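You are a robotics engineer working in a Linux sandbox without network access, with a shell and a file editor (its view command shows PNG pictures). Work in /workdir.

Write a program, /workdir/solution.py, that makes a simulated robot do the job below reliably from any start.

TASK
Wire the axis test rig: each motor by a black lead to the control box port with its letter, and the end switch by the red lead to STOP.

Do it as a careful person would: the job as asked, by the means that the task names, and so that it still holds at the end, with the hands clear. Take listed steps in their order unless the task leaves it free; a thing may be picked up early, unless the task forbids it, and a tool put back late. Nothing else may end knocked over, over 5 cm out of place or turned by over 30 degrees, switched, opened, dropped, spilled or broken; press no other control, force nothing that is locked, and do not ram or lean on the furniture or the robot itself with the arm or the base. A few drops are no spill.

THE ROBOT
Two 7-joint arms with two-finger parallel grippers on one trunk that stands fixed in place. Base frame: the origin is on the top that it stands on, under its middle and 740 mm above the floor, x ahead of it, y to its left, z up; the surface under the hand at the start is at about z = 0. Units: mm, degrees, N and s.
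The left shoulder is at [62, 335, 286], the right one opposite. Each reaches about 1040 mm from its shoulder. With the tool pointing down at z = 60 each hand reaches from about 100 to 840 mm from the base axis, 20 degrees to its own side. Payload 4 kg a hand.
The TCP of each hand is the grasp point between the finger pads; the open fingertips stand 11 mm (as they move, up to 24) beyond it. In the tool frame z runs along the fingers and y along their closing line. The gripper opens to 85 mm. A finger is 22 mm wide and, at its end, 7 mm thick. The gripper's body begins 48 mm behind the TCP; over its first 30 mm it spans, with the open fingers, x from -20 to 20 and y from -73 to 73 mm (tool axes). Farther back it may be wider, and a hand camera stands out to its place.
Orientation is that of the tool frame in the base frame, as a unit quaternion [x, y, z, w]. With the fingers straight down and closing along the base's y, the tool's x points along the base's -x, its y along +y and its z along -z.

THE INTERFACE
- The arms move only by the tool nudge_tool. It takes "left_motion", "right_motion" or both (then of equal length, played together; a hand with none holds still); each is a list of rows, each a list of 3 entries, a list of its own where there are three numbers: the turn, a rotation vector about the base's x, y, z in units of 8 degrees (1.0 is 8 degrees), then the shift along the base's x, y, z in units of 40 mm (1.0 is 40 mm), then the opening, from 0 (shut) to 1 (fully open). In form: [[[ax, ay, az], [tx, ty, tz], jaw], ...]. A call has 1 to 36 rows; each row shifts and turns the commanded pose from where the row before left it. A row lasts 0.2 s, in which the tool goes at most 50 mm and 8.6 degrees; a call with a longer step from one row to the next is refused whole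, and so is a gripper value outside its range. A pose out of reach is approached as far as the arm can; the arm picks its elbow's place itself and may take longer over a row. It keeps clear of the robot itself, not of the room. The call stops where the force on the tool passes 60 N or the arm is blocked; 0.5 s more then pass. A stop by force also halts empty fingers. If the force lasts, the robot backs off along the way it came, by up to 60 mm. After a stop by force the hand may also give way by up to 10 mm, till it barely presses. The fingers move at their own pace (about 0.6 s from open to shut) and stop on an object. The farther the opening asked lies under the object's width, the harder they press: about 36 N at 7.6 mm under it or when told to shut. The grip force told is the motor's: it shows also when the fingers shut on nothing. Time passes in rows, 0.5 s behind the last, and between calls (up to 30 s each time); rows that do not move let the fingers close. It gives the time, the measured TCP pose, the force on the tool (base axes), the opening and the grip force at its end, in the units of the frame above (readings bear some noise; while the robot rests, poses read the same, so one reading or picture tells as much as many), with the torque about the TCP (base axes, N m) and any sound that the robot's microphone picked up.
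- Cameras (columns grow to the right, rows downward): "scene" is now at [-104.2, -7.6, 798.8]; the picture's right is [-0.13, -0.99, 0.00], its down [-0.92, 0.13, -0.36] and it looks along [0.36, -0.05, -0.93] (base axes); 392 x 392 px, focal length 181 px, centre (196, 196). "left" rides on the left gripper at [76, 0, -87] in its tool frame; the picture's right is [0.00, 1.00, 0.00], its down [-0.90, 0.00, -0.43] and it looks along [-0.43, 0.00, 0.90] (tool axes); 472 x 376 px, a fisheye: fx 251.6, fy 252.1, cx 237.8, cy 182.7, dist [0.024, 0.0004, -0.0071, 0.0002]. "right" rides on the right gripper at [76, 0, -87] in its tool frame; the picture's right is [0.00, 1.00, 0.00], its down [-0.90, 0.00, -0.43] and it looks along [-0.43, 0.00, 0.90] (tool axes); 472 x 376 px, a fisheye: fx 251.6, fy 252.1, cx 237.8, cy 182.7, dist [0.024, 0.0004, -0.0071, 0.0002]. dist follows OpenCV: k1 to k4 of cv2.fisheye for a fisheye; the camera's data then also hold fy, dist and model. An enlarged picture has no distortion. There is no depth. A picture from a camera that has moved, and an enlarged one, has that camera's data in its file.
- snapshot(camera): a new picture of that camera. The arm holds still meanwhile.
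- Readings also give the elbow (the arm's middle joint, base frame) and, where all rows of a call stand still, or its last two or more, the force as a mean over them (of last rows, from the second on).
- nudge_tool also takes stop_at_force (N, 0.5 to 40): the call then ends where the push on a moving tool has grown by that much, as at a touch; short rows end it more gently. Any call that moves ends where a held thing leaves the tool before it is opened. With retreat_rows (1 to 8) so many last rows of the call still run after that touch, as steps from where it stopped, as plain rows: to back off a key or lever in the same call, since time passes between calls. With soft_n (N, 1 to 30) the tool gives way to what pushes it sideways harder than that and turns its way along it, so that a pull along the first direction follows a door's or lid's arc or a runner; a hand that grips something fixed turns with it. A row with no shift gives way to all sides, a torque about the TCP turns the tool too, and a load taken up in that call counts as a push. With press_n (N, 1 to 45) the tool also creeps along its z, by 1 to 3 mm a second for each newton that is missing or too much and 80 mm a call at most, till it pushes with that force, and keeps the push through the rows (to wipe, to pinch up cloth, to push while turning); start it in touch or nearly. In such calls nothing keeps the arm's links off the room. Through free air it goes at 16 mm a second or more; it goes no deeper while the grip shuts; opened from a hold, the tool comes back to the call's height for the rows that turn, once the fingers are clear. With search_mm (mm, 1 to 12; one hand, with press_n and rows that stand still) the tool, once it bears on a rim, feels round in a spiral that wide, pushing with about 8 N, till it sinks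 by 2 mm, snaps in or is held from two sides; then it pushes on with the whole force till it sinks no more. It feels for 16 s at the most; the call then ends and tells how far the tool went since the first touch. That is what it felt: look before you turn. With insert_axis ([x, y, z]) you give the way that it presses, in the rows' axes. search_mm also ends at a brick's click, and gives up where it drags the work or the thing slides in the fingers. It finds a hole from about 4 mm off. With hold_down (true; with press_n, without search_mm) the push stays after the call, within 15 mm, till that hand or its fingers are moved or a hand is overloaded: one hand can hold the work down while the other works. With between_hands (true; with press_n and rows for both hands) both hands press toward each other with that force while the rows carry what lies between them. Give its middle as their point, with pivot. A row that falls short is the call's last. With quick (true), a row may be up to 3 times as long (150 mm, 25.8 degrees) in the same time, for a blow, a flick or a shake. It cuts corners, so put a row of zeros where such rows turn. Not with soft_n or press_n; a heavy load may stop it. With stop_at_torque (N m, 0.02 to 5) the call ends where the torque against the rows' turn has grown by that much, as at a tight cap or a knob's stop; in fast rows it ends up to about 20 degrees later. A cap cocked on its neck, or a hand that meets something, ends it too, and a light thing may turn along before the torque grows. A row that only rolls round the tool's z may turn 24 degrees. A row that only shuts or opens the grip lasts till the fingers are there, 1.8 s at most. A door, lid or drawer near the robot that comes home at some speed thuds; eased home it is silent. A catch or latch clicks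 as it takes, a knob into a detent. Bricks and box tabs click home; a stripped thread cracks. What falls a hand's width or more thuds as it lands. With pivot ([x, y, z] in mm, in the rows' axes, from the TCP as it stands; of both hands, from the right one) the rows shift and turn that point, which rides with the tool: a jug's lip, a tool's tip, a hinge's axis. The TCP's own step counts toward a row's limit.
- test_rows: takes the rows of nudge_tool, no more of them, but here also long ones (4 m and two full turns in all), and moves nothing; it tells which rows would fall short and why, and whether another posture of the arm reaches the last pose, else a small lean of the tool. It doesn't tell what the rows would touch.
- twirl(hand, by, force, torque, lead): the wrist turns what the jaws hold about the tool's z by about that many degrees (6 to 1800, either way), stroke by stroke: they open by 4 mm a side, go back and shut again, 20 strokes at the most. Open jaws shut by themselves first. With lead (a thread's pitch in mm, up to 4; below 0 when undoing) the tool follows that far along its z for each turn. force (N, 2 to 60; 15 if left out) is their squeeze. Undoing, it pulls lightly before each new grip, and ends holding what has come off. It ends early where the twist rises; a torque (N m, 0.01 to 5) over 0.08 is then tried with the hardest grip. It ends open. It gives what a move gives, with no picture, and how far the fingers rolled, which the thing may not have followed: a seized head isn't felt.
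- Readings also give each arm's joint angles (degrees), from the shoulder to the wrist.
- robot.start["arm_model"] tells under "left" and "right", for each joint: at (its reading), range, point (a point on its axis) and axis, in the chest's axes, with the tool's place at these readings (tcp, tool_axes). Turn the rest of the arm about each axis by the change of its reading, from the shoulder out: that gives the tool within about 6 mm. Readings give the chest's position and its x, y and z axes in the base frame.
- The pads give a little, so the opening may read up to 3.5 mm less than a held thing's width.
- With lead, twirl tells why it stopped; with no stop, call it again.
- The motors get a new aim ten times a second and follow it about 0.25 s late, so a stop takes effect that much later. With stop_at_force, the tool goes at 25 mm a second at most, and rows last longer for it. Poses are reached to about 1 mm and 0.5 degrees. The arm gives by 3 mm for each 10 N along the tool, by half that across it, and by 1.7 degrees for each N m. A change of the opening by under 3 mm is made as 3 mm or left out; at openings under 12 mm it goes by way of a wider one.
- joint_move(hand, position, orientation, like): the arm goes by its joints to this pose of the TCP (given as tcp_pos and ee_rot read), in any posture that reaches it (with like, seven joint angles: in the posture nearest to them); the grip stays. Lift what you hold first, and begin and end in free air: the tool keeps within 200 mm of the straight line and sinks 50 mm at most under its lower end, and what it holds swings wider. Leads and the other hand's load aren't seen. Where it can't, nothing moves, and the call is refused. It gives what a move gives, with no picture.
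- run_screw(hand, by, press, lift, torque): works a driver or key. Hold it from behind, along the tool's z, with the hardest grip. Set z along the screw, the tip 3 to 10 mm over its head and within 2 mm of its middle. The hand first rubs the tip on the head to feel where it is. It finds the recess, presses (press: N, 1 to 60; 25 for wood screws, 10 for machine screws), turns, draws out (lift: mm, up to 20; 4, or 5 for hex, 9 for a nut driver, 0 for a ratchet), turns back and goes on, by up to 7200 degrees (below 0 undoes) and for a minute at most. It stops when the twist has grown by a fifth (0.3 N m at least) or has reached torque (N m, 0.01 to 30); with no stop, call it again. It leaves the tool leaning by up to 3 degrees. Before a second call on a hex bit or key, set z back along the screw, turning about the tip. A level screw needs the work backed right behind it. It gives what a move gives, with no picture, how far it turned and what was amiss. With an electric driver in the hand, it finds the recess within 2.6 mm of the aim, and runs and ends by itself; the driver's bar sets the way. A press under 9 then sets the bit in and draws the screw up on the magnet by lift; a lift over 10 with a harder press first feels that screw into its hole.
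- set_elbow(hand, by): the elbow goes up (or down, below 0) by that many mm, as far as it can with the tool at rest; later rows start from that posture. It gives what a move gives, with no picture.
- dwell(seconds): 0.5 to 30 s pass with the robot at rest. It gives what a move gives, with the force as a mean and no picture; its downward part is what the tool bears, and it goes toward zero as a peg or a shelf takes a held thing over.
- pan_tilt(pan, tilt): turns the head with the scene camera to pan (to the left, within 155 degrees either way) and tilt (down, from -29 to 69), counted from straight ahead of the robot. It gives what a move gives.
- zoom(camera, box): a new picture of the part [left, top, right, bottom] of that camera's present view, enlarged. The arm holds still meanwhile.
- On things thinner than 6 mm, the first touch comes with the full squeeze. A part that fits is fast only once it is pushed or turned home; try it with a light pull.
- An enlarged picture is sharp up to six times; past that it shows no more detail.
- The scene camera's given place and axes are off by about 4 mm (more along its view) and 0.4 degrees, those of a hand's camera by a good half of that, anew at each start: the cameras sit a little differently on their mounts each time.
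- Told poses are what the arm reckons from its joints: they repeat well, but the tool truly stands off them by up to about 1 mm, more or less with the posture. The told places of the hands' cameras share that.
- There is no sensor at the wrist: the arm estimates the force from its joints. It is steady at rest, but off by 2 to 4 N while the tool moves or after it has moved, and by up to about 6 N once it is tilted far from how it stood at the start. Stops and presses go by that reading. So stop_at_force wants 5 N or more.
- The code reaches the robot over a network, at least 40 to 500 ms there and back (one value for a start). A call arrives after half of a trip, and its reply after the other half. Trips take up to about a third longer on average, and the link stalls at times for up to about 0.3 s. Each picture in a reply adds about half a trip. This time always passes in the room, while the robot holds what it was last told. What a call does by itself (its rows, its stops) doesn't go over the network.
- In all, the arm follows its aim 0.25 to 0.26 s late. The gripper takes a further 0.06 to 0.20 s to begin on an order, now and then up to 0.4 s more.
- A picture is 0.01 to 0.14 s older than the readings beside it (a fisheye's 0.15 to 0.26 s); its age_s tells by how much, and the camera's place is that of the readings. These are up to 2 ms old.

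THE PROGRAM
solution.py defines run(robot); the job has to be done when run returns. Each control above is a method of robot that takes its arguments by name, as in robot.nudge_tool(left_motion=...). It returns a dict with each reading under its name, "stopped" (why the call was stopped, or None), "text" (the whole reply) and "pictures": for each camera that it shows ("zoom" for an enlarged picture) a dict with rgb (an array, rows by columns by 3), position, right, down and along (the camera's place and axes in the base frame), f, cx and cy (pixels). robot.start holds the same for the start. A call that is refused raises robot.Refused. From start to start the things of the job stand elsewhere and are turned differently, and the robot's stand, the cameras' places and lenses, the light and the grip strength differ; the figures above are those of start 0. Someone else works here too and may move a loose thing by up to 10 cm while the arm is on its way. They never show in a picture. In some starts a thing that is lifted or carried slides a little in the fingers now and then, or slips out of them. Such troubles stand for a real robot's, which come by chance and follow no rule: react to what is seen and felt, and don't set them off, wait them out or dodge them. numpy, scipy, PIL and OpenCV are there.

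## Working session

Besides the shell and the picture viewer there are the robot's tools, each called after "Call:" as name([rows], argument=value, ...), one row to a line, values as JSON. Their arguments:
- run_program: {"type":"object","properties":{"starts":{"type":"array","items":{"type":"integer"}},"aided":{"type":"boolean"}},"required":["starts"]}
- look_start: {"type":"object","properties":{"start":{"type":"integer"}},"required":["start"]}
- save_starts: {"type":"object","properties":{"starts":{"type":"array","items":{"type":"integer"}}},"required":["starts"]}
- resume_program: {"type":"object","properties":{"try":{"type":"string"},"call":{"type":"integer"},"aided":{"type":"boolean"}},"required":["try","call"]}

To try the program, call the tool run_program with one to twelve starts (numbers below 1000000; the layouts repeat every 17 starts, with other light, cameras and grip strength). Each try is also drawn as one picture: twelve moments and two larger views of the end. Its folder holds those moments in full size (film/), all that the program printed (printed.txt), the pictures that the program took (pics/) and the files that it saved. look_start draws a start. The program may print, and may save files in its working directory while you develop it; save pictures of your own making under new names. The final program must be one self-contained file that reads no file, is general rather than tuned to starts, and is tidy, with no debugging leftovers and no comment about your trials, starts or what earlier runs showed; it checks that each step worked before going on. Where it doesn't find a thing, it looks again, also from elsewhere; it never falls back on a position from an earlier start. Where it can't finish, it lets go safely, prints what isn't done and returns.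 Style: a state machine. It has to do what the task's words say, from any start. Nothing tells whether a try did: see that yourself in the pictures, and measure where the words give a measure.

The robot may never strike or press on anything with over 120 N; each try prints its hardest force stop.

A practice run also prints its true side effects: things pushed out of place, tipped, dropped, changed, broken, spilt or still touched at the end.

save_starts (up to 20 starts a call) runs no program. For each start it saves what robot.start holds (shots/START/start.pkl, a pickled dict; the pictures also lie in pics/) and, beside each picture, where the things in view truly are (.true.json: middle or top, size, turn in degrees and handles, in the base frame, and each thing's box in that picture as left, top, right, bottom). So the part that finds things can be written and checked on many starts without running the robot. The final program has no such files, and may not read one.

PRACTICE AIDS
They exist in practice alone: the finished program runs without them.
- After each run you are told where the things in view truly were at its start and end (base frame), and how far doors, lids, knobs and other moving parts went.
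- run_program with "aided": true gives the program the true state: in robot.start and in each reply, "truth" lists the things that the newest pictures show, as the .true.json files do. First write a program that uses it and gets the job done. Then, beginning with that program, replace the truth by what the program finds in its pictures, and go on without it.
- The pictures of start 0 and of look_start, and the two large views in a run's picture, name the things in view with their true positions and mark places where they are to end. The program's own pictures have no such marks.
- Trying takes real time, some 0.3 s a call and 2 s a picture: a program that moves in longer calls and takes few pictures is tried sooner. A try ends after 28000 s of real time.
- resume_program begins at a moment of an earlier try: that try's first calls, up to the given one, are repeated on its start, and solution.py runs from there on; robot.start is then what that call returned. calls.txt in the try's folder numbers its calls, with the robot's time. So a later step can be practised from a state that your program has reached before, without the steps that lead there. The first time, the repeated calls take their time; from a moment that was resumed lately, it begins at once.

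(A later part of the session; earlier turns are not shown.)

```bash
cd /workdir; cat src/45_topview.py src/50_rig.py
```

```text
# ---------------------------------------------------------------- views from above

TABLE_MIDDLE, TABLE_HALF = np.array([240.0, 0, 0]), (410, 620)


def ramp(value, low, high):
    return np.clip((value - low) / (high - low), 0, 1)


def disc(diameter):
    return cv2.getStructuringElement(cv2.MORPH_ELLIPSE, (int(diameter) | 1,) * 2)


def redness(rgb):
    """High for red, also under glare; low for orange, wood and grey."""
    r, g, b = np.moveaxis(rgb, -1, 0)
    return (r - g - 1.5 * np.maximum(g - b, 0)) / (r + 20)


class TopView:
    """Pictures laid onto a level plane, and how much each cell looks white, red and black."""

    def __init__(self, pictures, middle, half, pitch, boxes=()):
        self.points = grid(step(middle), *half, pitch)
        self.pitch = pitch
        self.rgb = np.zeros(self.points.shape, np.float32)
        nearest = np.full(self.points.shape[:2], np.inf)
        for picture in pictures:
            off = np.abs(picture.project(self.points) / picture.rgb.shape[1::-1] - 0.5).max(-1)
            better = (off < nearest) & (off < 0.495)
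            better[better] = picture.sees(self.points[better], boxes=boxes)
            self.rgb[better], nearest[better] = picture.sample(self.points)[better], off[better]
        self.seen = np.isfinite(nearest)
        self.rgb[~self.seen] = np.median(self.rgb[self.seen], axis=0) if self.seen.any() else 0
        smooth = cv2.GaussianBlur(self.rgb, (0, 0), 0.7 / pitch)
        r, _, b = smooth.transpose(2, 0, 1) + 8
        ground = cv2.medianBlur(smooth[..., 2].astype(np.uint8), min(int(70 / pitch) | 1, 255)) + 8.0
        self.marks = {
            "white": ramp(b / ground, 1.2, 1.5) * ramp(b / r, 0.52, 0.64),
            "red": ramp(redness(smooth), 0.17, 0.35),
            "black": ramp(1 - r / cv2.morphologyEx(r, cv2.MORPH_CLOSE, disc(12 / pitch)), 0.15, 0.4)}

    def at(self, image, points):
        """The values of an image of this view under the points."""
        cells = (np.asarray(points)[..., :2] - self.points[0, 0, :2]) / self.pitch
        return ndimage.map_coordinates(image, [cells[..., 1], cells[..., 0]], order=1)


def peaks(image, apart, least):
    """Rows and columns of an image's local maxima, the highest first."""
    rows, columns = np.nonzero((image >= cv2.dilate(image, disc(2 * apart))) & (image > least))
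    found = []
    for k in np.argsort(-image[rows, columns]):
        if all(np.hypot(rows[k] - r, columns[k] - c) > apart for r, c in found):
            found.append((rows[k], columns[k]))
    return found

# ---------------------------------------------------------------- the rig
# In the rig's frame x runs along the row of ports and y points from the motors to the control box.

RIG_HALF = np.array([150.0, 95.0, 34.0])
PORTS = np.array([[x, 67.0, 56.0] for x in (-90, -30, 30, 90)])
PART_ROW = {"white": np.array([0, -19.0, 68.0]), "red": np.array([0, -29.0, 50.0])}
PORT_LETTER, PART_LETTER = (39.0, 56.0), (-83.5, 12.0)  # y and z of the letters
SLOT = {"white": (6.6, 13.6), "red": (6.6, 10.6)}
FINE = 1 / 3  # mm in a cell of a close view


@dataclass(eq=False)
class Socket:
    colour: str
    spot: np.ndarray
    filled: bool = False


def find_box(pictures):
    """The rig's pose and the place of the red port in its row, from pictures of the whole table."""
    view = TopView(pictures, TABLE_MIDDLE + PORTS[0, 2] * UP, TABLE_HALF, 2)
    size = (int(18 / view.pitch),) * 2
    white, red = (cv2.blur(view.marks[colour], size) for colour in ("white", "red"))
    turns = np.array([step(turn=(0, 0, yaw)) for yaw in np.arange(0, 360, 1.0)])
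    gaps = (PORTS[1:] + PORTS[:-1]) / 2
    motors = np.linspace([-125, -30, 0], [125, -30, 0], 20)
    best = 0.25, None, None
    for cell in peaks(red, 20 / view.pitch, 0.3)[:40]:
        for k in range(len(PORTS)):
            ports, between, row = (view.at(white, view.points[cell] + apply(turns, spots - PORTS[k]))
                                   for spots in (np.delete(PORTS, k, 0), gaps, motors))
            score = ports.min(1) + 0.3 * ports.mean(1) - between.max(1) + row.mean(1) - 0.3
            if score.max() > best[0]:
                T = turns[score.argmax()]
                best = score.max(), moved(T, (view.points[cell] - apply(T, PORTS[k])) * [1, 1, 0]), k
    return best[1:]


def slot_scores(picture, T, colour, reach):
    """How well a slot shows at each cell round pose T, and those cells' places."""
    x, y = np.meshgrid(np.arange(-8, 8.1, FINE), np.arange(-10, 10.1, FINE))
    outside = np.maximum(np.abs(x) - SLOT[colour][0] / 2, np.abs(y) - SLOT[colour][1] / 2)
    patch = picture.sample(grid(T, reach[0] + 8, reach[1] + 10, FINE))
    warmth = patch[..., 0] - 0.8 * patch[..., 2]
    scores = cv2.matchTemplate(warmth, ramp(outside, -0.8, 0.8).astype(np.float32), cv2.TM_CCOEFF_NORMED)
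    points = grid(T, *reach, FINE)
    return scores * picture.sees(points, margin=10), points


def find_slot(picture, T, colour, reach):
    """The pixel of the middle of the slot that lies near pose T, if it shows clearly."""
    scores, points = slot_scores(picture, T, colour, (reach, reach))
    top = scores > scores.max() - 0.04
    if scores.max() < 0.85 or top.sum() != top[1:-1, 1:-1].sum():
        return None
    return picture.project(np.average(points[top], axis=0, weights=scores[top] - scores.max() + 0.04))


def miss(picture, socket, pixel, rig_pose):
    """By how many mm a slot that was seen at a pixel is off its place."""
    point = apply(rig_pose, socket.spot)
    return (picture.project(point) - pixel) * norm(point - picture.eye) / picture.f


def letter_shape(picture, T, bright):
    """The letter at pose T, cut out and brought to one size."""
    points = grid(T, 11, 11, FINE)
    if not picture.sees(points[::6, ::6]).all():
        return None
    grey = picture.sample(points).mean(-1)
    low, high = np.percentile(grey[15:-15, 15:-15], (4, 96))
    ink = ramp(grey, low, high) if bright else 1 - ramp(grey, low, high)
    labels, count = ndimage.label(ink > 0.62)
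    rim = np.r_[labels[0], labels[-1], labels[:, 0], labels[:, -1]]
    sizes = np.where(np.isin(np.arange(count + 1), np.r_[0, rim]), 0, np.bincount(labels.ravel()))
    cut = ndimage.find_objects(labels)[sizes.argmax() - 1] if sizes.max() * FINE ** 2 > 20 else None
    if cut is None or min(ink[cut].shape) * FINE < 7:
        return None
    shape = cv2.GaussianBlur(cv2.resize(ink[cut], (24, 24)), (0, 0), 1)
    return unit((shape - shape.mean()).ravel())


class Rig:
    """Where the rig and its sockets are."""

    def __init__(self, T, red_port):
        self.pose = T
        self.ports = [Socket("red" if k == red_port else "white", spot.copy()) for k, spot in enumerate(PORTS)]
        self.parts = []

    @property
    def body(self):
        return self.pose @ step((0, 0, RIG_HALF[2])), RIG_HALF

    def at(self, socket):
        return self.pose @ step(socket.spot)

    def sightings(self, pictures, reach):
        found = [(picture, socket, find_slot(picture, self.at(socket), socket.colour, reach))
                 for picture in pictures for socket in self.ports + self.parts if not socket.filled]
        return [sighting for sighting in found if sighting[2] is not None]

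    def find_parts(self, pictures):
        """Finds the sockets of the three motors and the switch along their rows."""
        self.parts = []
        for colour, count in (("white", 3), ("red", 1)):
            row = self.pose @ step(PART_ROW[colour])
            scores = np.sort([slot_scores(picture, row, colour, (140, 6))[0] for picture in pictures], axis=0)
            spots = grid(step(PART_ROW[colour]), 140, 6, FINE)
            cells = peaks(scores[len(pictures) // 2:].mean(0), 30 / FINE, 0.7)[:count]
            self.parts += [Socket(colour, spots[cell]) for cell in cells]
        return len(self.parts) == len(self.ports)

    def calibrate(self, pictures, fixes, reach):
        """Fits the rig's pose, its sockets and the cameras' mounts to the slots in many pictures."""
        seen = self.sightings(pictures, reach)
        if len(seen) < (8 if fixes else 3):
            return False
        start, spots = self.pose, np.reshape([socket.spot for socket in self.parts], (-1, 3))
        # For each camera: the error of its mount, and that of the arm which carries it.
        errors = [[4, 4, 6] + [0.4] * 3 + [0.01] * 6 if camera == "scene" else
                  [2.5] * 3 + [0.25] * 3 + [0.8] * 3 + [0.15] * 3 for camera in fixes]
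        spread = np.r_[30, 30, 3, 10, np.ravel(errors), [3] * spots.size]

        def misses(scaled):
            rig, cameras, shifts = np.split(scaled * spread, [4, 4 + np.size(errors)])
            self.pose = start @ step(rig[:3], (0, 0, rig[3]))
            for socket, spot in zip(self.parts, spots + shifts.reshape(-1, 3)):
                socket.spot = spot
            poses = {}
            for camera, (mount, arm) in zip(fixes, cameras.reshape(-1, 2, 2, 3)):
                fixes[camera], poses[camera] = step(*mount), self.pose @ step(*arm)
            off = [miss(*sighting, poses.get(sighting[0].camera, self.pose)) for sighting in seen]
            return np.r_[np.ravel(off) / 0.4, scaled]

        best = optimize.least_squares(misses, np.zeros(len(spread)), loss="soft_l1", ftol=1e-4).x
        return np.median(np.abs(misses(best))) < 2

    def emptied(self, pictures, count):
        """The sockets that were filled and now show their slots; if they are fewer than count, also
        those whose plugs show least."""
        def shows(socket):
            T = self.at(socket) @ pose(0.5 * UP, -UP, heading(0))
            return np.mean([fit_plug([picture], socket.colour, T, (1, 1, 0.5, 1, 1, 1), 2.5).score
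                            for picture in pictures]) - 0.15 * (socket.colour == "red")

        filled = [socket for socket in self.ports + self.parts if socket.filled]
        found = [socket for socket in filled
                 if any(find_slot(picture, self.at(socket), socket.colour, 3) is not None for picture in pictures)]
        if len(found) < count:
            found += sorted((socket for socket in filled if socket not in found), key=shows)[:count - len(found)]
        return found

    def stands_at(self, T):
        return norm((T - self.pose)[:2, 3]) < 9 and norm(turn_between(T, self.pose)) < 3.5

    def pairs(self, pictures):
        """Each port with the socket that its letter or colour names, the shortest span first."""
        def shapes(socket, place, bright):
            T = self.pose @ step((socket.spot[0], *place))
            found = (letter_shape(picture, T, bright) for picture in pictures)
            return [shape for shape in found if shape is not None]

        ports, motors = ([s for s in row if s.colour == "white"] for row in (self.ports, self.parts))
        letters = [shapes(s, PORT_LETTER, True) for s in ports], [shapes(s, PART_LETTER, False) for s in motors]
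        if not all(letters[0] + letters[1]):
            return []
        alike = np.array([[np.median(np.inner(a, b)) for b in letters[1]] for a in letters[0]])
        order = alike.argmax(1)
        if len(set(order)) < len(motors) or alike.max(1).min() < 0.7:
            return []
        found = [(port, motors[k]) for port, k in zip(ports, order)]
        found.append(tuple(s for s in self.ports + self.parts if s.colour == "red"))
        return sorted(found, key=lambda pair: norm(pair[0].spot - pair[1].spot))
```

```bash
cd /workdir; cat src/55_plug.py src/57_held.py; cat dev/hook.py dev/sub.py dev/st.sh dev/dn.py dev/probe.sh
```

```text
# ---------------------------------------------------------------- plugs
# A plug's frame lies in the front face of its body; z points to the tip and y along the wide side.

BODY, TONGUE, BOOT = 20.0, 8.0, 9.0  # lengths
THICK = 11.0
WIDE = {"white": 16.0, "red": 13.0}
CORD_COLOUR = {"white": "black", "red": "red"}


@dataclass(eq=False)
class Plug:
    colour: str
    pose: np.ndarray
    score: float = 0.0

    @property
    def middle(self):
        return apply(self.pose, (0, 0, -BODY / 2))

    def lies_like(self, other):
        return norm(self.middle - other.middle) < 9 and abs(self.pose[:3, 2] @ other.pose[:3, 2]) > 0.85


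def find_plugs(view, colour, least=0.35):
    """The plugs in a view of the table, the surest first: patches of their shape with a boot and a cord."""
    cells = int(24 / view.pitch)
    x, y = np.meshgrid(*[np.arange(-cells, cells + 1) * view.pitch] * 2)
    solid = cv2.morphologyEx(view.marks[colour], cv2.MORPH_OPEN, disc(6.5 / view.pitch))
    best, yaws = np.zeros((2,) + view.seen.shape, np.float32)
    for yaw in range(0, 360, 10):
        c, s, _ = heading(yaw)
        along, across = x * c + y * s - BODY / 2, np.abs(y * c - x * s)
        inside = (along > 1 - BODY) & (along < TONGUE - 2) & (across < np.where(along < 0, 5.5, 3))
        around = (along > -BODY - 7) & (along < TONGUE + 6) & (across < 15) & (
            (across > 11) | (along > TONGUE + 3) | (along < -BODY - 3))
        boot = (along > -BODY - BOOT) & (along < -BODY - 3) & (across < 2.5)
        score = cv2.filter2D((solid + view.marks[colour]) / 2, -1, inside / inside.sum() - around / around.sum())
        score *= 0.4 + 0.6 * cv2.filter2D(view.marks["black"], -1, boot / boot.sum())
        yaws[score > best] = yaw
        best = np.maximum(best, score)
    cord = cv2.dilate(view.marks[CORD_COLOUR[colour]], disc(3 / view.pitch))
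    fan = np.array([[0, np.sin(a), -np.cos(a)] for a in np.radians(np.arange(-60, 61, 10))])
    trails = fan[:, None] * np.arange(3, 25, 2)[:, None] - [0, 0, BODY + BOOT]
    found = []
    for cell in peaks(best, 13 / view.pitch, least):
        T = pose(view.points[cell], heading(yaws[cell]), UP) @ step((0, 0, BODY / 2))
        found.append(Plug(colour, T, best[cell] * (0.5 + 0.5 * view.at(cord, apply(T, trails)).mean(1).max())))
    return sorted(found, key=lambda plug: -plug.score)


def plug_boxes(colour):
    """Body, tongue and boot: middle, half size and the radius of their edges."""
    wide = WIDE[colour]
    return [(np.array(middle), np.array(half), radius) for middle, half, radius in (
        ((0, 0, -BODY / 2), (THICK / 2, wide / 2, BODY / 2), 1.2),
        ((0, 0, TONGUE / 2), (2.5, wide / 2 - 2, TONGUE / 2), 0.8),
        ((0, 0, -BODY - BOOT / 2), (3.5, 3.5, BOOT / 2), 0))]


def outline(picture, T, colour):
    """Points on the outline that a plug at pose T has in a picture, and their outward normals."""
    boxes = plug_boxes(colour)
    eye = apply(inv(T), picture.eye)
    points, normals = [], []
    for middle, half, radius in boxes[:2]:
        for axis, corner in itertools.product(range(3), itertools.product((-1, 1), repeat=2)):
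            along, out = np.eye(3)[axis], np.insert(corner, axis, 0)
            edge = middle + out * (half - radius)
            normal = unit(np.cross(along, edge - eye))
            normal *= np.sign(normal @ out)
            if (normal * out).min() < -1e-9:
                continue
            row = edge + radius * normal + np.linspace(-1, 1, int(1.5 * half[axis]))[:, None] * along * (half - 1.4)
            beyond = eye + 2 * (row + 0.8 * normal - eye)
            row = row[~np.any([hidden_by(step(m), h - r / 2, eye, beyond) for m, h, r in boxes], axis=0)]
            points.append(row)
            normals.append(np.tile(normal, (len(row), 1)))
    points, normals = apply(T, np.concatenate(points)), np.concatenate(normals) @ T[:3, :3].T
    free = picture.sees(points + 1.5 * normals) & picture.sees(points - 1.5 * normals)
    return points[free], normals[free]


def plug_chance(picture, points, normals):
    """For each pixel, how much more its colour is found within an outline than round it."""
    bins = np.minimum(np.sqrt(picture.rgb / 255) * 40, 39).astype(np.uint8)
    counts = []
    for offsets in (-np.arange(0.6, 4, 0.4), np.arange(1, 8, 0.5)):
        spots = points[:, None] + offsets[:, None] * normals[:, None]
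        colours = picture.sample(spots, bins)[picture.sees(spots)]
        count = np.histogramdd(colours, bins=40, range=[(0, 40)] * 3)[0]
        counts.append(ndimage.gaussian_filter(count, 0.8) / max(len(colours), 1) + 1e-7)
    chance = counts[0] / (counts[0] + counts[1] + 2e-6)
    return chance[bins[..., 0], bins[..., 1], bins[..., 2]].astype(np.float32)


def edge_gaps(picture, chance, points, normals, reach):
    """How far out from each outline point the plug's colour ends, and whether it ends clearly."""
    offsets = np.linspace(-reach, reach, 41)
    spots = points[:, None] + offsets[:, None] * normals[:, None]
    total = np.cumsum((picture.sample(spots, chance) - 0.5) * picture.sees(spots), axis=1)
    return offsets[total.argmax(1)] + reach / 40, np.minimum(total.max(1), total.max(1) - total[:, -1]) > 1.5


def fit_plug(pictures, colour, guess, spread, reach=4.0):
    """Fits a plug's outline to pictures; the spread tells how far off the guess may be (mm and degrees).

    The pose holds for the first picture: each other one may be a little out of place, and any may show
    the outline a little swollen. The score is the share of the outline found in the worst picture."""
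    count = len(pictures)
    stiff = np.r_[spread, 0.01, 0.01, 0.01, 0.2, [0.6, 0.6, 0.6, 0.2] * (count - 1)] ** -2.0
    state = np.zeros(6 + 4 * count)
    for k, reach in enumerate(np.geomspace(reach, 1.5, 9)):
        T = guess @ step(state[:3], state[3:6])
        slips = state[6:].reshape(count, 4)
        outlines = [outline(picture, moved(T, slip[:3]), colour) for picture, slip in zip(pictures, slips)]
        if min(len(points) for points, _ in outlines) < 6:
            return Plug(colour, guess)
        if k % 3 == 0:
            chances = [plug_chance(picture, *line) for picture, line in zip(pictures, outlines)]
        rows, gaps, shares = [], [], []
        for j, (points, normals) in enumerate(outlines):
            gap, clear = edge_gaps(pictures[j], chances[j], points, normals, reach)
            gap -= slips[j, 3]
            row = np.zeros((len(gap), len(state)))
            row[:, :6] = np.c_[normals @ guess[:3, :3],
                               np.radians(np.cross(points - T[:3, 3], normals)) @ guess[:3, :3]]
            row[:, 6 + 4 * j:10 + 4 * j] = np.c_[normals, np.ones(len(gap))]
            rows.append(row[clear])
            gaps.append(gap[clear])
            shares.append(np.mean(clear & (np.abs(gap) < 0.6)))
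        rows, gaps = np.concatenate(rows), np.concatenate(gaps)
        change = np.zeros(len(state))
        for _ in range(4):
            weighted = rows.T / (1 + ((rows @ change - gaps) / (reach / 4)) ** 2)
            change = np.linalg.solve(weighted @ rows + np.diag(stiff), weighted @ gaps - stiff * state)
        state += change
    return Plug(colour, guess @ step(state[:3], state[3:6]), min(shares))


def set_down(plug, eye):
    """Moves a plug that nearly touches the table along the line of sight until it does."""
    lowest = min(apply(plug.pose, middle)[2] - np.abs(plug.pose[2, :3]) @ (half - radius) - radius
                 for middle, half, radius in plug_boxes(plug.colour)[:2])
    sight = plug.middle - eye
    return Plug(plug.colour, moved(plug.pose, -sight / sight[2] * lowest * (lowest < 6)), plug.score)


def spot_plug(picture, plug):
    """The plug as one close picture shows it, or None if it isn't about where it was."""
    view = TopView([picture], plug.middle, (60, 60), 0.8)
    near = [other for other in find_plugs(view, plug.colour, 0.15) if norm(other.middle - plug.middle) < 35]
    return max(near, key=lambda other: other.score - norm(other.middle - plug.middle) / 60, default=None)


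def measure_plug(pictures, spotted):
    """The full pose of a lying plug from pictures of it and what each alone shows."""
    rays = [(picture.eye, unit(plug.middle - picture.eye)) for picture, plug in zip(pictures, spotted)]
    across = [np.eye(3) - np.outer(ray, ray) for _, ray in rays]
    middle = np.linalg.solve(sum(across) + 0.01 * np.eye(3),
                             sum(A @ eye for A, (eye, _) in zip(across, rays)) + 0.01 * spotted[0].middle)
    level = pose(middle, sum(plug.pose[:3, 2] for plug in spotted), UP)
    best = Plug(spotted[0].colour, level)
    for pitch, roll in itertools.product((0, 30, -30), (0, 90, 45, -45)):
        guess = level @ step(turn=(0, pitch, 0)) @ step((0, 0, BODY / 2), (0, 0, roll))
        fit = fit_plug(pictures, best.colour, guess, (5, 5, 5, 20, 20, 20))
        best = max(best, fit, key=lambda plug: plug.score)
        if best.score > 0.85:
            break
    return set_down(best, pictures[0].eye)


# ---------------------------------------------------------------- a plug in the fingers
# A plug's grip frame is its own frame, rolled so that y lies along the fingers' closing line.

RIBS = (-10, -13, -16)  # along the body's wide faces
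BOOT_RADIUS = 3.8


class HeldShape:
    """The edges of a plug between two fingers, in its grip frame, and how well pictures show them."""

    def __init__(self, colour, roll):
        self.tint = {"white": (0.3, 0.3, 0.4), "red": (1.4, -1, 0)}[colour]
        order = [1, 0, 2] if roll else [0, 1, 2]
        (x, y, _), (tx, ty, _), _ = (half[order] for _, half, _ in plug_boxes(colour))
        self.solids = [(step((0, 0, -BODY / 2)), np.array([x, y, BODY / 2]) - 0.3),
                       (step((0, 0, TONGUE / 2 - 0.7)), np.array([tx, ty, TONGUE / 2 - 0.7]) - 0.1),
                       (step((0, 0, -BODY - BOOT / 2)), np.array([2.8, 2.8, BOOT / 2]))]
        # Each edge: its ends, the way out, its radius, its weight, and the side that has the plug's colour.
        edges = []
        for s in (-1, 1):
            for z, end in ((-1.2, 1), (1.2 - BODY, -1)):
                edges.append(((s * (x - 1.2), 1.5 - y, z), (s * (x - 1.2), y - 1.5, z), (s, 0, end), 1.2, 1, 1))
            edges += [((s * (tx - .8), 1 - ty, TONGUE), (s * (tx - .8), ty - 1, TONGUE), (s, 0, 1), 0, 1, 1),
                      ((s * tx, 1 - ty, 0), (s * tx, ty - 1, 0), (s, 0, 1), 0, 0.5, 0)]
            edges += [((s * x, -3.5, z), (s * x, 3.5, z), (s, 0, 0), 0, 0.7, 0) for z in RIBS if not roll]
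            for t in (-1, 1):
                corner = s * (x - 1.2), t * (y - 1.4)
                edges += [((*corner, -2), (*corner, 2 - BODY), (s, t, 0), 1.2, 0.3, 1),
                          ((s * tx, t * ty, 1), (s * tx, t * ty, TONGUE - 2), (s, t, 0), 0, 0.3, 1)]
        rows = [[*point, *unit(np.subtract(b, a)), *out, *rest]
                for a, b, out, *rest in edges for point in np.linspace(a, b, 6)]
        rows += [[BOOT_RADIUS * c, BOOT_RADIUS * s, -BODY, -s, c, 0, c, s, -1, 0, 1, -1]
                 for c, s, _ in map(heading, range(0, 360, 20))]
        self.lines = np.split(np.array(rows), [3, 6, 9, 10, 11], 1)
        self.face = np.array([[x, t * (y - 2), z] for z in (-2, -5, -8, -11.5, -14.5, -18) for t in (-1, 0, 1)])
        self.boot = np.array([[0, t, z] for t in (-1, 1) for z in (-26, -28)])

    def maps(self, picture, distance, blur):
        """Two images: how clearly an edge runs through each pixel, whatever its contrast (xx, xy and yy
        parts); and which way the plug's colour grows there (x and y), with that colour's strength."""
        mm = picture.f / distance
        logs = cv2.GaussianBlur(np.log(picture.rgb + 15), (0, 0), 0.17 * mm)
        tint = logs @ self.tint
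        dy, dx = np.gradient(np.dstack([logs, tint, tint]) * mm, axis=(0, 1))
        edges = np.dstack([(dx * dx).mean(-1), (dx * dy).mean(-1), (dy * dy).mean(-1)])
        power = cv2.dilate(edges[..., :1] + edges[..., 2:], disc(1.4 * mm))[..., None] + 0.06 ** 2
        slope = np.dstack([dx[..., 3], dy[..., 3]]) * np.hypot(dx[..., 3:4], dy[..., 3:4])
        return [cv2.GaussianBlur(np.float32(image), (0, 0), blur * mm)
                for image in (edges / power, np.dstack([slope / power, tint]))]

    def likeness(self, picture, maps, poses):
        """How well a picture shows the plug at each of many poses."""
        spots, along, out, radius, weight, side = self.lines
        eye = apply(inv(poses), picture.eye[None])
        normal = unit(np.cross(along, spots - eye))
        outward = (normal * out * np.where(side < 0, [1, 1, 0], 1)).sum(-1, keepdims=True)
        points = spots + radius * normal * np.clip(outward, -1, 1)
        points[..., 2:] += 0.5 * (norm(out, axis=1, keepdims=True) == 1) * np.sign(eye[..., 2:] - spots[:, 2:])
        hidden = np.any([hidden_by(*solid, eye, spots + (radius + 0.15) * out) for solid in self.solids], axis=0)
        world = apply(poses, points)
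        across = picture.project(apply(poses, points + normal * np.sign(outward))) - picture.project(world)
        u, v = np.moveaxis(unit(across), -1, 0)
        (xx, xy, yy), (x, y, _) = (np.moveaxis(picture.sample(world, image), -1, 0) for image in maps)
        wrong = np.maximum((x * u + y * v) * side[:, 0], 0) * ((np.abs(outward) > 0.99) | (side < 0))[..., 0]
        found = 1.3 * (xx * u * u + 2 * xy * u * v + yy * v * v) - 0.3 * (xx + yy) - 0.5 * wrong
        weight = weight[:, 0] * ~hidden
        face, boot = (picture.sample(apply(poses, points), maps[1])[..., 2] for points in (self.face, self.boot))
        contrast = ramp(face[:, -9:] - np.median(boot, axis=1, keepdims=True), 0.1, 0.5).mean(1)
        uneven = ramp(np.ptp(face, axis=1), 0.3, 0.9)
        return ((found - 0.05) * weight).sum(1) / (0.5 * weight.sum(1) + 25) + 0.4 * contrast - 0.15 * uneven


def fit_held(pictures, colour, roll, guess, spread):
    """The grip frame that best fits the pictures, within a spread (mm and degrees) round a guess, and its score.

    It holds for the first picture; each other one may be a little out of place."""
    shape = HeldShape(colour, roll)
    spread = np.r_[spread, [1.8] * 3 * (len(pictures) - 1)]

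    def poses(changes):
        T = np.tile(np.eye(4), (changes.shape[1], 1, 1))
        T[:, :3, :3] = Rotation.from_rotvec(changes[3:6].T, degrees=True).as_matrix()
        T[:, :3, 3] = changes[:3].T
        each = np.repeat((guess @ T)[None], len(pictures), 0)
        each[1:, :, :3, 3] += np.swapaxes(changes[6:].reshape(-1, 3, len(T)), 1, 2)
        return each

    def scores(changes):
        return np.mean([shape.likeness(*view) for view in zip(pictures, maps, poses(changes))], axis=0)

    best = np.zeros(len(spread))
    for blur, reach in ((0.5, spread), (0.15, np.minimum(spread, np.r_[1.5, 1.5, 1.5, 6, 6, 6, spread[6:] / 2]))):
        maps = [shape.maps(picture, norm(picture.eye - guess[:3, 3]), blur) for picture in pictures]
        best = optimize.differential_evolution(
            lambda changes: 0.02 * ((changes.T / spread) ** 2).sum(1) - scores(changes),
            np.c_[best - reach, best + reach], x0=best, popsize=250 // len(spread), maxiter=60, tol=0.002, seed=0,
            strategy="currenttobest1bin", recombination=0.9, mutation=(0.4, 0.9),
            vectorized=True, updating="deferred", polish=False).x
    return poses(best[:, None])[0, 0], scores(best[:, None])[0]


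def hanging_marks(picture, other, colour, distance):
    """How much each pixel looks like a plug or a red cord that the other picture of the same view lacks."""
    mm = picture.f / distance
    own, then = (cv2.GaussianBlur(p.rgb, (0, 0), 0.8) for p in (picture, other))
    if colour == "red":
        marks = ramp(redness(own), 0.17, 0.35) * ramp(redness(own) - redness(then), 0.1, 0.25)
    else:
        blue = np.log(own[..., 2] + 8)
        gain = np.minimum(cv2.morphologyEx(blue, cv2.MORPH_TOPHAT, disc(30 * mm)), blue - np.log(then[..., 2] + 8))
        marks = ramp(cv2.morphologyEx(gain, cv2.MORPH_OPEN, disc(5 * mm)), 0.1, 0.3)
    for ball, radius in zip(picture.balls, np.tile(RADII, 2)):
        along = (ball - picture.eye) @ picture.pose[:3, 2]
        size = picture.f * (radius + 10) * norm(ball - picture.eye) / max(along, 50) ** 2
        cv2.circle(marks, picture.project(ball).astype(int).tolist(), int(size), 0, -1)
    return cv2.blur(marks, (int(7 * mm) | 1,) * 2)


def measure_hang(pictures, points, colour):
    """How far the far end of a lead hangs below the point that it hangs from; 0 if it doesn't show.

    The two pictures are of one view, with the lead moved from the first point to the second between them."""
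    depths = np.arange(40, 345, 4)
    found = []
    for picture, other, point in zip(pictures, pictures[::-1], points):
        marks = hanging_marks(picture, other, colour, norm(point - 150 * UP - picture.eye))
        across = unit(np.cross(point - picture.eye, UP))
        spots = point + np.arange(-80, 81, 3)[:, None] * across - depths[:, None, None] * UP
        seen = (picture.sample(spots, marks) * picture.sees(spots, 4)).max(1)
        found.append(depths[seen >= max(0.3, 0.7 * seen.max())].max(initial=0))
    return np.mean(found) if min(found) else max(found)


# ======== development hook (not part of the final program)
import builtins as _b
_dbg=open('debug.txt','w',buffering=1)
def dbg(*a): _b.print(*a,file=_dbg)
def print(*a): _b.print(*a); dbg('>>',*a)
import pickle as _pickle, time as _time, traceback as _tb
class _Rec:
    def __init__(s, robot):
        s._r=robot; s.Refused=robot.Refused; s.start=robot.start; s.log=[]; s.n=0; s.truth=robot.start.get('truth')
    def __getattr__(s, name):
        def call(**k):
            s.n+=1; t0=_time.process_time()
            try: r=getattr(s._r,name)(**k)
            except s.Refused as e:
                s.log.append((name,k,str(e))); dbg(f'  #{s.n} {name} REFUSED {e}'); raise
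            s.log.append((name,k,r)); s.truth=r.get('truth',s.truth)
            h='left' if 'left_motion' in k or k.get('hand')=='left' else 'right'
            if name=='test_rows': dbg(f'  #{s.n} test {h} {r["text"][:170]}')
            elif 'time' in r:
                ex=[l[:150] for l in r['text'].split('\n') if not l.startswith(('left_','right_','chest','head','time')) and 'allow a turn' not in l]; ex=[l[:70] if l.startswith('stopped') else l for l in ex]
                o={a:b for a,b in k.items() if a in('press_n','search_mm','stop_at_force')}
                dbg(f"  #{s.n} {name[:5]} {h[0]} {o or ''} t{r['time']} p{r[h+'_tcp_pos']} F{r[h+'_force']} w{r[h+'_gripper_width']} q{[round(x) for x in r[h+'_joint angles']]} {ex or ''}")
            else: dbg(f"  #{s.n} {name} {k.get('camera')}")
            return r
        return call
_shown=[]
def show(pictures,plug=None):
    for p in pictures:
        im=np.clip(p.rgb,0,255).astype(np.uint8).copy()
        if plug is not None:
            try:
                for u in p.project(outline(p,plug.pose,plug.colour)[0]): cv2.circle(im,tuple(np.round(u*16).astype(int)),22,(0,255,0),-1,cv2.LINE_AA,4)
            except Exception: pass
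        im=cv2.resize(im,(280,280),interpolation=cv2.INTER_AREA)
        cv2.putText(im,f'{_REC[0].n} {p.camera[0]} '+(f'{plug.score:.2f}' if plug else ''),(2,14),0,.5,(255,255,0),1)
        cv2.imwrite(f'v{len(_shown):03d}_{_REC[0].n}.jpg',im[...,::-1]); _shown.append(1)
def show_held(pictures,grip,T,score):
    for p in pictures:
        size=280; c=p.project(apply(T,(0,0,-9))); r=p.f*26/norm(apply(T,(0,0,-9))-p.eye); s=size/2/r
        M=np.array([[s,0,size/2-s*c[0]],[0,s,size/2-s*c[1]]])
        im=cv2.warpAffine((np.sqrt(np.clip(p.rgb,0,255)/255)*255).astype(np.uint8),M,(size,size),flags=cv2.INTER_CUBIC)
        sh=HeldShape(grip.colour,grip.roll); spots,along,out,radius,weight,side=sh.lines
        eye=apply(inv(T),p.eye); normal=unit(np.cross(along,spots-eye))
        points=spots+radius*normal*np.clip((normal*out).sum(-1,keepdims=True),-1,1)
        hid=np.any([hidden_by(*so,eye,spots+(radius+.15)*out) for so in sh.solids],axis=0)
        for u in p.project(apply(T,points[~hid])): cv2.circle(im,tuple(np.round((M@np.r_[u,1])*16).astype(int)),18,(0,255,0),-1,cv2.LINE_AA,4)
        cv2.putText(im,f'{_REC[0].n} {p.camera[0]} {score:.2f}',(2,14),0,.5,(255,255,0),1)
        cv2.imwrite(f'v{len(_shown):03d}_{_REC[0].n}.jpg',im[...,::-1]); _shown.append(1)
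_REC=[None]
def dbg_hang(hang,pictures,points):
    show(pictures)
    ts=[np.array(t['centre'])-points[0] for t in (_REC[0].truth or []) if t['name'].endswith('plug')]
    ts=[t for t in ts if t[2]<-25 and norm(t[:2])<150 and t[2]>-345]
    dbg('HANG',hang,'true',ts)
_fits=[]
def _spy(name):
    fn=globals()[name]
    def call(*a):
        r=fn(*a)
        if name=='fit_held' and a[4]!=SLID: return r
        ps=[dict(camera=p.camera,rgb=p.rgb.astype(np.uint8),pose=p.pose,f=p.f,middle=p.middle,fingers=p.fingers) for p in a[0]]
        _fits.append((name,_REC[0].n,ps,[x if not isinstance(x,list) else [(q.colour,q.pose,q.score) for q in x] for x in a[1:]],(r.colour,r.pose,r.score) if isinstance(r,Plug) else (a[1],*r),_REC[0].truth))
        return r
    globals()[name]=call
for _n in ('fit_held','measure_plug'): _spy(_n)
_run=run
def run(robot):
    np.set_printoptions(precision=1,suppress=True,linewidth=200)
    rec=_Rec(robot); t0=_time.process_time(); _REC[0]=rec
    try: _run(rec)
    except BaseException: print(_tb.format_exc())
    finally:
        _pickle.dump((robot.start,rec.log),open('log.pkl','wb')); _pickle.dump(_fits,open('fits.pkl','wb'))
        print('cpu',round(_time.process_time()-t0,1),'calls',rec.n)
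def sub(p,*pairs):
    p='/workdir/src/'+p; s=open(p).read()
    for a,b in pairs:
        if isinstance(a,tuple):
            assert s.count(a[0])==1,(p,a,s.count(a[0]))
            i=s.index(a[0]); j=s.index(a[1],i) if a[1] else len(s); s=s[:i]+b+s[j:]
        else:
            assert s.count(a)==1,(p,a,s.count(a)); s=s.replace(a,b)
    open(p,'w').write(s)
#!/bin/bash
# states of a run with call numbers
awk '/^  #/{n=substr($1,2)} /^STATE/{printf "%s:%s ",n,$2} /^>>/{printf "[%s] ",substr($0,4,60)} END{print ""}' /workdir/runs/$1/debug.txt | sed 's/hand_over/ho/g; s/survey/sv/g; s/[0-9]*:choose //g; s/[0-9]*:recover //g; s/aim_plug/aim/g; s/measure/me/g; s/pick_up/pu/g; s/present/pr/g; s/insert/in/g; s/release/rel/g'
# dn.py run first last : debug views whose call number lies in the range
import sys,re,subprocess,glob,cv2,numpy as np
run,a,b=sys.argv[1],int(sys.argv[2]),int(sys.argv[3]); cols=int(sys.argv[4]) if len(sys.argv)>4 else 6
fs=sorted(glob.glob(f'/workdir/runs/{run}/v*.jpg'))
fs=[f for f in fs if '_' in f.split('/')[-1] and a<=int(f.split('_')[-1][:-4])<=b] if '_' in fs[0].split('/')[-1] else fs[a:b]
subprocess.run(['python','/workdir/dev/mont.py','/workdir/dev/a.png',str(cols),'1']+fs)
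#!/bin/bash
# probe.sh run file : build a solution for resume_program that runs the given snippet with job ready
cd /workdir
python - "$1" "$2" <<'P'
import pickle,sys,glob
start,log=pickle.load(open(f'runs/{sys.argv[1]}/log.pkl','rb'))
lens={c:{k:(v if k!='rgb' else None) for k,v in p.items() if k in('position','right','down','along','f','cx','cy','model','dist','rgb')} for c,p in start['pictures'].items()}
lens={c:{k:(list(map(float,v)) if hasattr(v,'__len__') and not isinstance(v,str) else v) for k,v in p.items()} for c,p in lens.items()}
src=''.join(open(f).read() for f in sorted(glob.glob('src/*.py')))
src+=f'''
_ARM={start['arm_model']!r}
_LENS={lens!r}
def run(robot):
    robot.start['arm_model']=_ARM
    for c in _LENS: _LENS[c]['rgb']=np.zeros((392,392,3) if c=='scene' else (376,472,3))
    robot.start['pictures']=_LENS
    job=Job(robot); mover=job.mover; eyes=job.eyes
    for h in HANDS: mover.jaw[h]=min(1,mover.width(h)/85) if mover.now[h+'_gripper_force']<10 else 0
    probe(job,mover,eyes)
'''+open(sys.argv[2]).read()+open('dev/hook.py').read()
open('solution.py','w').write(src)
P
```

```bash
cd /workdir; ls runs | tail -12; dev/st.sh 021_start12 | cut -c1-4500; echo; awk '/^  #/{n=substr($1,2)+0} n>=1150 && n<=1215' runs/021_start12/debug.txt | grep -v "zoom\|dwell" | cut -c1-230
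```

```text
020_start2
020_start4
020_start7
020_start9
021_start0
021_start11
021_start12
021_start14
021_start15
021_start6
021_start7
021_start8
:find_rig 51:sv 59:me 67:pu 77:pr 79:size_up 86:ho 107:carry 116:aim 119:in 126:rel 130:sv 141:me 149:pu 159:pr 161:ho 182:carry 184:aim 187:in 195:rel 199:sv 210:me 218:pu 228:pr 230:size_up 237:ho 258:carry 267:aim 270:in 278:rel 282:sv 293:me 301:pu 311:pr 313:ho 334:carry 336:aim 339:in 347:aim 350:in 360:rel 366:sv 377:me 385:pu 395:pr 397:size_up 404:ho 425:carry 434:aim 437:in 445:rel 449:sv 459:me 467:pu 477:pr 479:ho 500:carry 502:aim 505:in 511:rel 515:sv 525:me 533:pu 543:pr 545:size_up 552:ho 573:carry 582:aim 585:in 592:rel 621:sv 631:me 639:pu 649:pr 651:ho 672:carry 674:aim 677:in 689:aim 692:in 705:aim 708:in 717:aim 720:in [in: the plug does not go in] 730:lay_down 740:sv 751:search 784:me [me: the plug's outline is unclear] 797:sv 805:search 837:me [me: the plug lies awkwardly for this hand] 850:sv 858:search 890:me [me: the plug's outline is unclear] 903:sv 911:search 945:me [me: the plug lies awkwardly for this hand] 958:sv 966:search 1000:me 1008:pu 1018:lay_down 1028:sv 1039:search 1071:me [me: the plug's outline is unclear] 1084:sv 1092:search 1129:me [me: the plug's outline is unclear] 1142:sv 1150:unplug [unplug: the right arm did not arrive (out of reach)] 1165:sv 1173:unplug 1180:lay_down [lay_down: the left arm did not arrive (stopped in row 10 (le] 1182:lay_down [lay_down: the left arm did not arrive (out of reach)] 1185:lay_down 1196:sv 1207:find_rig 1249:look_over 1256:inspect [A plug has come out of its socket.] 1292:look_over 1299:unplug 1306:lay_down [lay_down: the left arm did not arrive (stopped in row 11 (le] 1308:lay_down [lay_down: the left arm did not arrive (stopped in row 10 (le] 1311:lay_down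 [lay_down: the left arm did not arrive (stopped in row 4 (lef] 1313:lay_down [lay_down: the left arm did not arrive (stopped in row 4 (lef] 1326:sv 1334:find_rig 1377:look_over 1384:inspect [A plug has come out of its socket.] [A plug has come out of its socket.] 1421:look_over 1428:me 1436:pu 1446:pr 1448:size_up 1455:ho 1476:carry 1485:aim 1488:in 1493:rel 1497:sv 1508:me 1516:pu 1526:pr 1528:ho 1548:carry 1550:aim 1553:in 1561:rel 1565:sv 1576:me [me: the plug's outline is unclear] 1584:give_up [Not done: 4 plugs are not in their sockets.] [cpu 311.1 calls 1589] 

STATE unplug
  #1151 nudge r  t2417.8 p[378.8, -498.8, 339.7] F[-1.3, -0.2, -0.7] w33.9 q[-25, 7, 4, 93, 0, 80, 74] 
  #1152 test right every row is in reach
  #1153 nudge r  t2422.7 p[257.1, 205.6, 191.6] F[-1.7, 1.2, 0.2] w33.9 q[53, 45, -35, 68, 25, 74, 9] 
  #1154 test right every row is in reach
  #1155 nudge r {'stop_at_force': 9} t2429.4 p[263.9, 142.4, 88.4] F[-0.8, 0.1, 1.3] w33.9 q[47, 46, -34, 89, 30, 54, 5] 
  #1156 nudge r  t2430.7 p[263.8, 142.3, 88.3] F[-0.8, 0.2, 1.3] w16.0 q[47, 46, -34, 89, 30, 54, 5] 
  #1157 nudge r  t2435.0 p[262.9, 139.0, 110.8] F[-3.2, -5.8, -14.3] w16.0 q[46, 45, -35, 87, 28, 58, 7] 
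>> unplug: the right arm did not arrive (out of reach)
STATE recover
  #1158 nudge r  t2437.6 p[262.8, 138.7, 110.8] F[-1.3, 0.2, 0.9] w28.0 q[46, 44, -34, 88, 28, 57, 6] 
  #1159 test right every row is in reach
  #1160 nudge r {'stop_at_force': 9} t2441.1 p[264.0, 142.0, 173.8] F[-1.5, -1.0, 0.5] w28.0 q[46, 40, -37, 83, 25, 66, 9] 
  #1161 test right every row is in reach
  #1162 nudge r {'stop_at_force': 6} t2446.5 p[264.2, 142.0, 278.7] F[-1.0, -0.4, -0.7] w28.0 q[46, 35, -38, 71, 21, 82, 13] 
  #1163 test right every row is in reach
  #1164 nudge r  t2451.7 p[379.8, -499.4, 340.9] F[-0.9, -0.3, 1.2] w28.0 q[-22, 7, 7, 93, -1, 80, 29] 
  #1165 nudge r  t2453.8 p[379.7, -499.6, 340.6] F[-1.0, -0.5, 1.6] w85.1 q[-22, 7, 7, 93, -1, 80, 29] 
STATE survey
BOX (array([-2.8, -0.5]), np.float64(-0.6477446974037984))
STATE unplug
  #1174 nudge l  t2461.0 p[379.5, 499.9, 340.4] F[0.7, 1.5, 1.4] w34.4 q[-35, 8, -8, 92, 1, 80, 117] 
  #1175 test left every row is in reach
  #1176 nudge l  t2464.8 p[199.2, 136.8, 192.1] F[-1.3, 0.8, 2.8] w34.4 q[-1, 2, -55, 130, 2, 49, 119] 
  #1177 test left every row is in reach
  #1178 nudge l {'stop_at_force': 9} t2471.8 p[264.6, 143.2, 88.5] F[-1.6, 2.5, 1.8] w34.4 q[12, 25, -38, 134, 32, 30, 98] 
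  #1179 nudge l  t2473.6 p[264.5, 144.7, 88.6] F[1.9, 5.1, 1.1] w11.2 q[13, 25, -38, 134, 32, 30, 98] 
  #1180 nudge l  t2478.0 p[262.8, 140.5, 113.4] F[0.5, -2.4, -14.2] w11.2 q[7, 22, -44, 132, 26, 35, 104] 
UNPLUG 0 11.2
STATE lay_down
  #1181 test left every row is in reach
  #1182 nudge l {'stop_at_force': 6} t2481.0 p[262.5, 140.8, 159.1] F[1.0, 0.7, 0.5] w11.2 q[-2, 15, -52, 128, 16, 43, 114] ['heard: pop', 'stopped in row 10 (left hand): the force on the tool changed by as muc']
>> lay_down: the left arm did not arrive (stopped in row 10 (left hand): the force on the tool changed by as much as was asked; the commanded pose now lies on the row's line, as far along as the tool got)
STATE recover
STATE lay_down
  #1183 test left every row is in reach
  #1184 nudge l {'stop_at_force': 6} t2489.4 p[262.8, 141.8, 330.7] F[-0.6, 0.1, -0.3] w11.2 q[-15, -6, -51, 105, -5, 78, 140] 
  #1185 nudge l {'stop_at_force': 6} t2493.3 p[262.6, 141.5, 403.7] F[0.5, 1.2, 0.1] w11.2 q[-14, -7, -48, 93, -6, 92, 142] 
>> lay_down: the left arm did not arrive (out of reach)
STATE recover
STATE lay_down
  #1186 joint l  t2496.3 p[430.0, 200.4, 403.7] F[1.8, 1.3, 0.9] w10.9 q[12, 11, -9, 77, 2, 92, 114] 
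  #1187 test left every row is in reach
  #1188 nudge l {'stop_at_force': 6} t2497.8 p[429.8, 200.1, 410.3] F[1.9, 1.3, 1.0] w10.9 q[12, 11, -9, 76, 2, 94, 114] 
  #1189 nudge l {'stop_at_force': 9} t2517.1 p[490.3, 24.3, 57.3] F[-0.2, 2.0, 1.0] w10.9 q[2, 51, -11, 108, -74, 40, 148] 
  #1190 nudge l {'stop_at_force': 7} t2519.1 p[489.9, 24.2, 31.3] F[-0.9, 0.4, 1.3] w10.9 q[2, 54, -11, 108, -78, 40, 153] 
  #1191 nudge l  t2520.3 p[489.8, 24.3, 31.5] F[-0.7, 0.5, 1.5] w28.0 q[2, 54, -11, 108, -78, 40, 153] 
  #1192 test left every row is in reach
  #1193 nudge l {'stop_at_force': 9} t2523.7 p[490.1, 68.5, 71.6] F[-1.5, -0.2, 0.4] w28.0 q[-2, 48, -8, 110, -70, 45, 148] 
  #1194 test left every row is in reach
  #1195 nudge l {'stop_at_force': 6} t2532.0 p[490.0, 68.4, 251.6] F[0.1, 2.7, 2.0] w28.0 q[1, 27, -4, 103, -56, 61, 119] 
  #1196 nudge l {'stop_at_force': 6} t2533.9 p[489.8, 68.7, 281.9] F[-0.2, 1.8, 0.6] w28.0 q[2, 24, -4, 100, -54, 64, 114] 
STATE survey
  #1197 test left every row is in reach
  #1198 nudge l  t2537.7 p[380.5, 499.5, 340.0] F[1.2, 1.0, 0.8] w28.0 q[-12, 7, 19, 93, -2, 80, 76] 
  #1199 nudge l  t2540.1 p[380.6, 499.5, 339.8] F[1.2, 1.0, 0.7] w85.1 q[-12, 7, 19, 93, -2, 80, 76] 
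BOX (array([-2.2, 16.2]), np.float64(-1.6477446974038397))
STATE find_rig
  #1215 test left every row is in reach
```

```bash
cd /workdir; grep -H "UNPLUG" runs/*/debug.txt | cut -c1-80; echo; for r in runs/01[5-9]* runs/02*; do n=$(grep -c "heard: .*pop" $r/debug.txt); [ $n -gt 0 ] && echo $r $n; done; echo; dev/st.sh 021_start0 | cut -c1-2500
```

```text
runs/021_start0/debug.txt:UNPLUG 0 13.3
runs/021_start0/debug.txt:UNPLUG 0 15.9
runs/021_start0/debug.txt:UNPLUG 1 11.3
runs/021_start12/debug.txt:UNPLUG 0 11.2
runs/021_start12/debug.txt:UNPLUG 0 16.0

runs/020_start4 1
runs/021_start0 3
runs/021_start12 3

:find_rig 54:sv 62:me 70:pu 80:pr 82:size_up 89:ho 110:carry 120:aim 123:in 131:rel 135:sv 146:me 154:pu 164:pr 166:ho 186:carry 188:aim 191:in 198:rel 202:sv 213:me 221:pu 231:pr 233:size_up 240:ho 259:carry 268:aim 271:in 277:rel 281:sv 292:me 300:pu 310:pr 312:ho [ho: the plug is not to be made out in the fingers] 323:lay_down 333:sv 344:search 380:me 388:pu 398:lay_down 408:sv 419:me 427:pu 440:lay_down 450:sv 461:me 469:pu 479:pr 481:ho 501:carry 503:aim 506:in 516:rel 520:sv 531:me 539:pu 549:pr 551:size_up 558:trail 564:me [me: the plug lies awkwardly for this hand] 579:lay_down 590:sv 600:me 608:pu 618:pr 620:size_up 627:trail 633:me [me: the plug's outline is unclear] 646:lay_down 658:sv 669:me 677:pu 687:pr 689:size_up 696:ho 716:carry 725:aim 728:in 736:rel 746:sv 757:search [choose: no red plug is to be had] 794:sv 802:unplug [unplug: the left arm did not arrive (out of reach)] 817:sv 825:find_rig 869:look_over 876:unplug 883:lay_down [lay_down: the right arm did not arrive (stopped in row 20 (r] 885:lay_down 896:sv 907:find_rig 952:look_over 959:inspect [A plug has come out of its socket.] 996:look_over 1003:unplug 1010:lay_down [lay_down: the right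 arm did not arrive (stopped in row 15 (r] 1012:lay_down [lay_down: the right arm did not arrive (stopped in row 16 (r] 1014:lay_down [lay_down: the right arm did not arrive (stopped in row 28 (r] 1016:lay_down [lay_down: the right arm did not arrive (stopped in row 5 (ri] 1028:sv 1036:find_rig 1079:look_over 1086:inspect [A plug has come out of its socket.] 1123:look_over 1130:unplug 1137:lay_down [lay_down: the right arm did not arrive (stopped in row 13 (r] 1140:lay_down [lay_down: the right arm did not arrive (stopped in row 2 (ri] 1142:lay_down [lay_down: the right arm did not arrive (stopped in row 3 (ri] 1144:lay_down [lay_down: the right arm did not arrive (stopped in row 3 (ri] 1156:sv 1164:me 1172:pu 1182:pr 1184:size_up 1191:ho 1212:carry [carry: the right arm did not arrive (stopped in row 5 (right] 1222:give_up [Not done: 8 plugs are not in their sockets.] [cpu 211.3 calls 1240] 
```

```bash
cd /workdir; for r in runs/01[6-9]* runs/02*; do echo "$(basename $r): $(tail -2 $r/printed.txt | head -1 | cut -c1-50) | $(grep -c '^>>' $r/debug.txt) msgs | hangs: $(grep '^HANG' $r/debug.txt | awk '{printf "%d ",$2}' | cut -c1-60)"; done
```

```text
016_start5:  | 3 msgs | hangs: 
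017_start0: Not done: 3 plugs are not in their sockets. | 12 msgs | hangs: 
017_start1: Not done: 3 plugs are not in their sockets. | 13 msgs | hangs: 
017_start13: Not done: 5 plugs are not in their sockets. | 11 msgs | hangs: 
017_start3: All leads are wired. | 2 msgs | hangs: 
017_start4: Not done: 2 plugs are not in their sockets. | 11 msgs | hangs: 
017_start5: All leads are wired. | 4 msgs | hangs: 
018_start1: cpu 0.3 calls 30 | 1 msgs | hangs: 
019_start1: cpu 0.3 calls 46 | 1 msgs | hangs: 
020_start0: Not done: 2 plugs are not in their sockets. | 13 msgs | hangs: 344 344 344 344 344 344 344 216 136 140 344 320 344 
020_start1: Not done: 8 plugs are not in their sockets. | 14 msgs | hangs: 344 344 344 344 336 332 200 344 328 344 344 344 
020_start13: Not done: 7 plugs are not in their sockets. | 13 msgs | hangs: 344 344 272 344 340 344 344 300 344 344 344 344 344 324 320 
020_start16: Not done: 7 plugs are not in their sockets. | 13 msgs | hangs: 344 340 344 344 344 344 344 344 312 344 344 344 
020_start2: Not done: 6 plugs are not in their sockets. | 13 msgs | hangs: 344 344 344 344 344 344 344 344 100 344 328 344 344 
020_start4: Not done: 6 plugs are not in their sockets. | 13 msgs | hangs: 336 344 344 344 344 344 304 344 344 344 344 344 332 316 344 
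020_start7: Not done: 8 plugs are not in their sockets. | 13 msgs | hangs: 108 120 136 344 344 344 332 344 344 344 328 344 344 344 344 
020_start9: Not done: 7 plugs are not in their sockets. | 13 msgs | hangs: 344 344 344 280 344 296 344 332 344 312 344 220 344 344 344 
021_start0: Not done: 8 plugs are not in their sockets. | 19 msgs | hangs: 286 284 60 68 0 284 
021_start11: All leads are wired. | 3 msgs | hangs: 296 298 304 314 
021_start12: Not done: 4 plugs are not in their sockets. | 20 msgs | hangs: 298 302 288 298 230 
021_start14: All leads are wired. | 2 msgs | hangs: 276 264 310 212 
021_start15: All leads are wired. | 2 msgs | hangs: 286 298 296 254 
021_start6: All leads are wired. | 4 msgs | hangs: 296 278 212 290 284 258 
021_start7: All leads are wired. | 6 msgs | hangs: 116 230 304 250 252 40 234 
021_start8: All leads are wired. | 8 msgs | hangs: 282 276 316 242 208 178 
```

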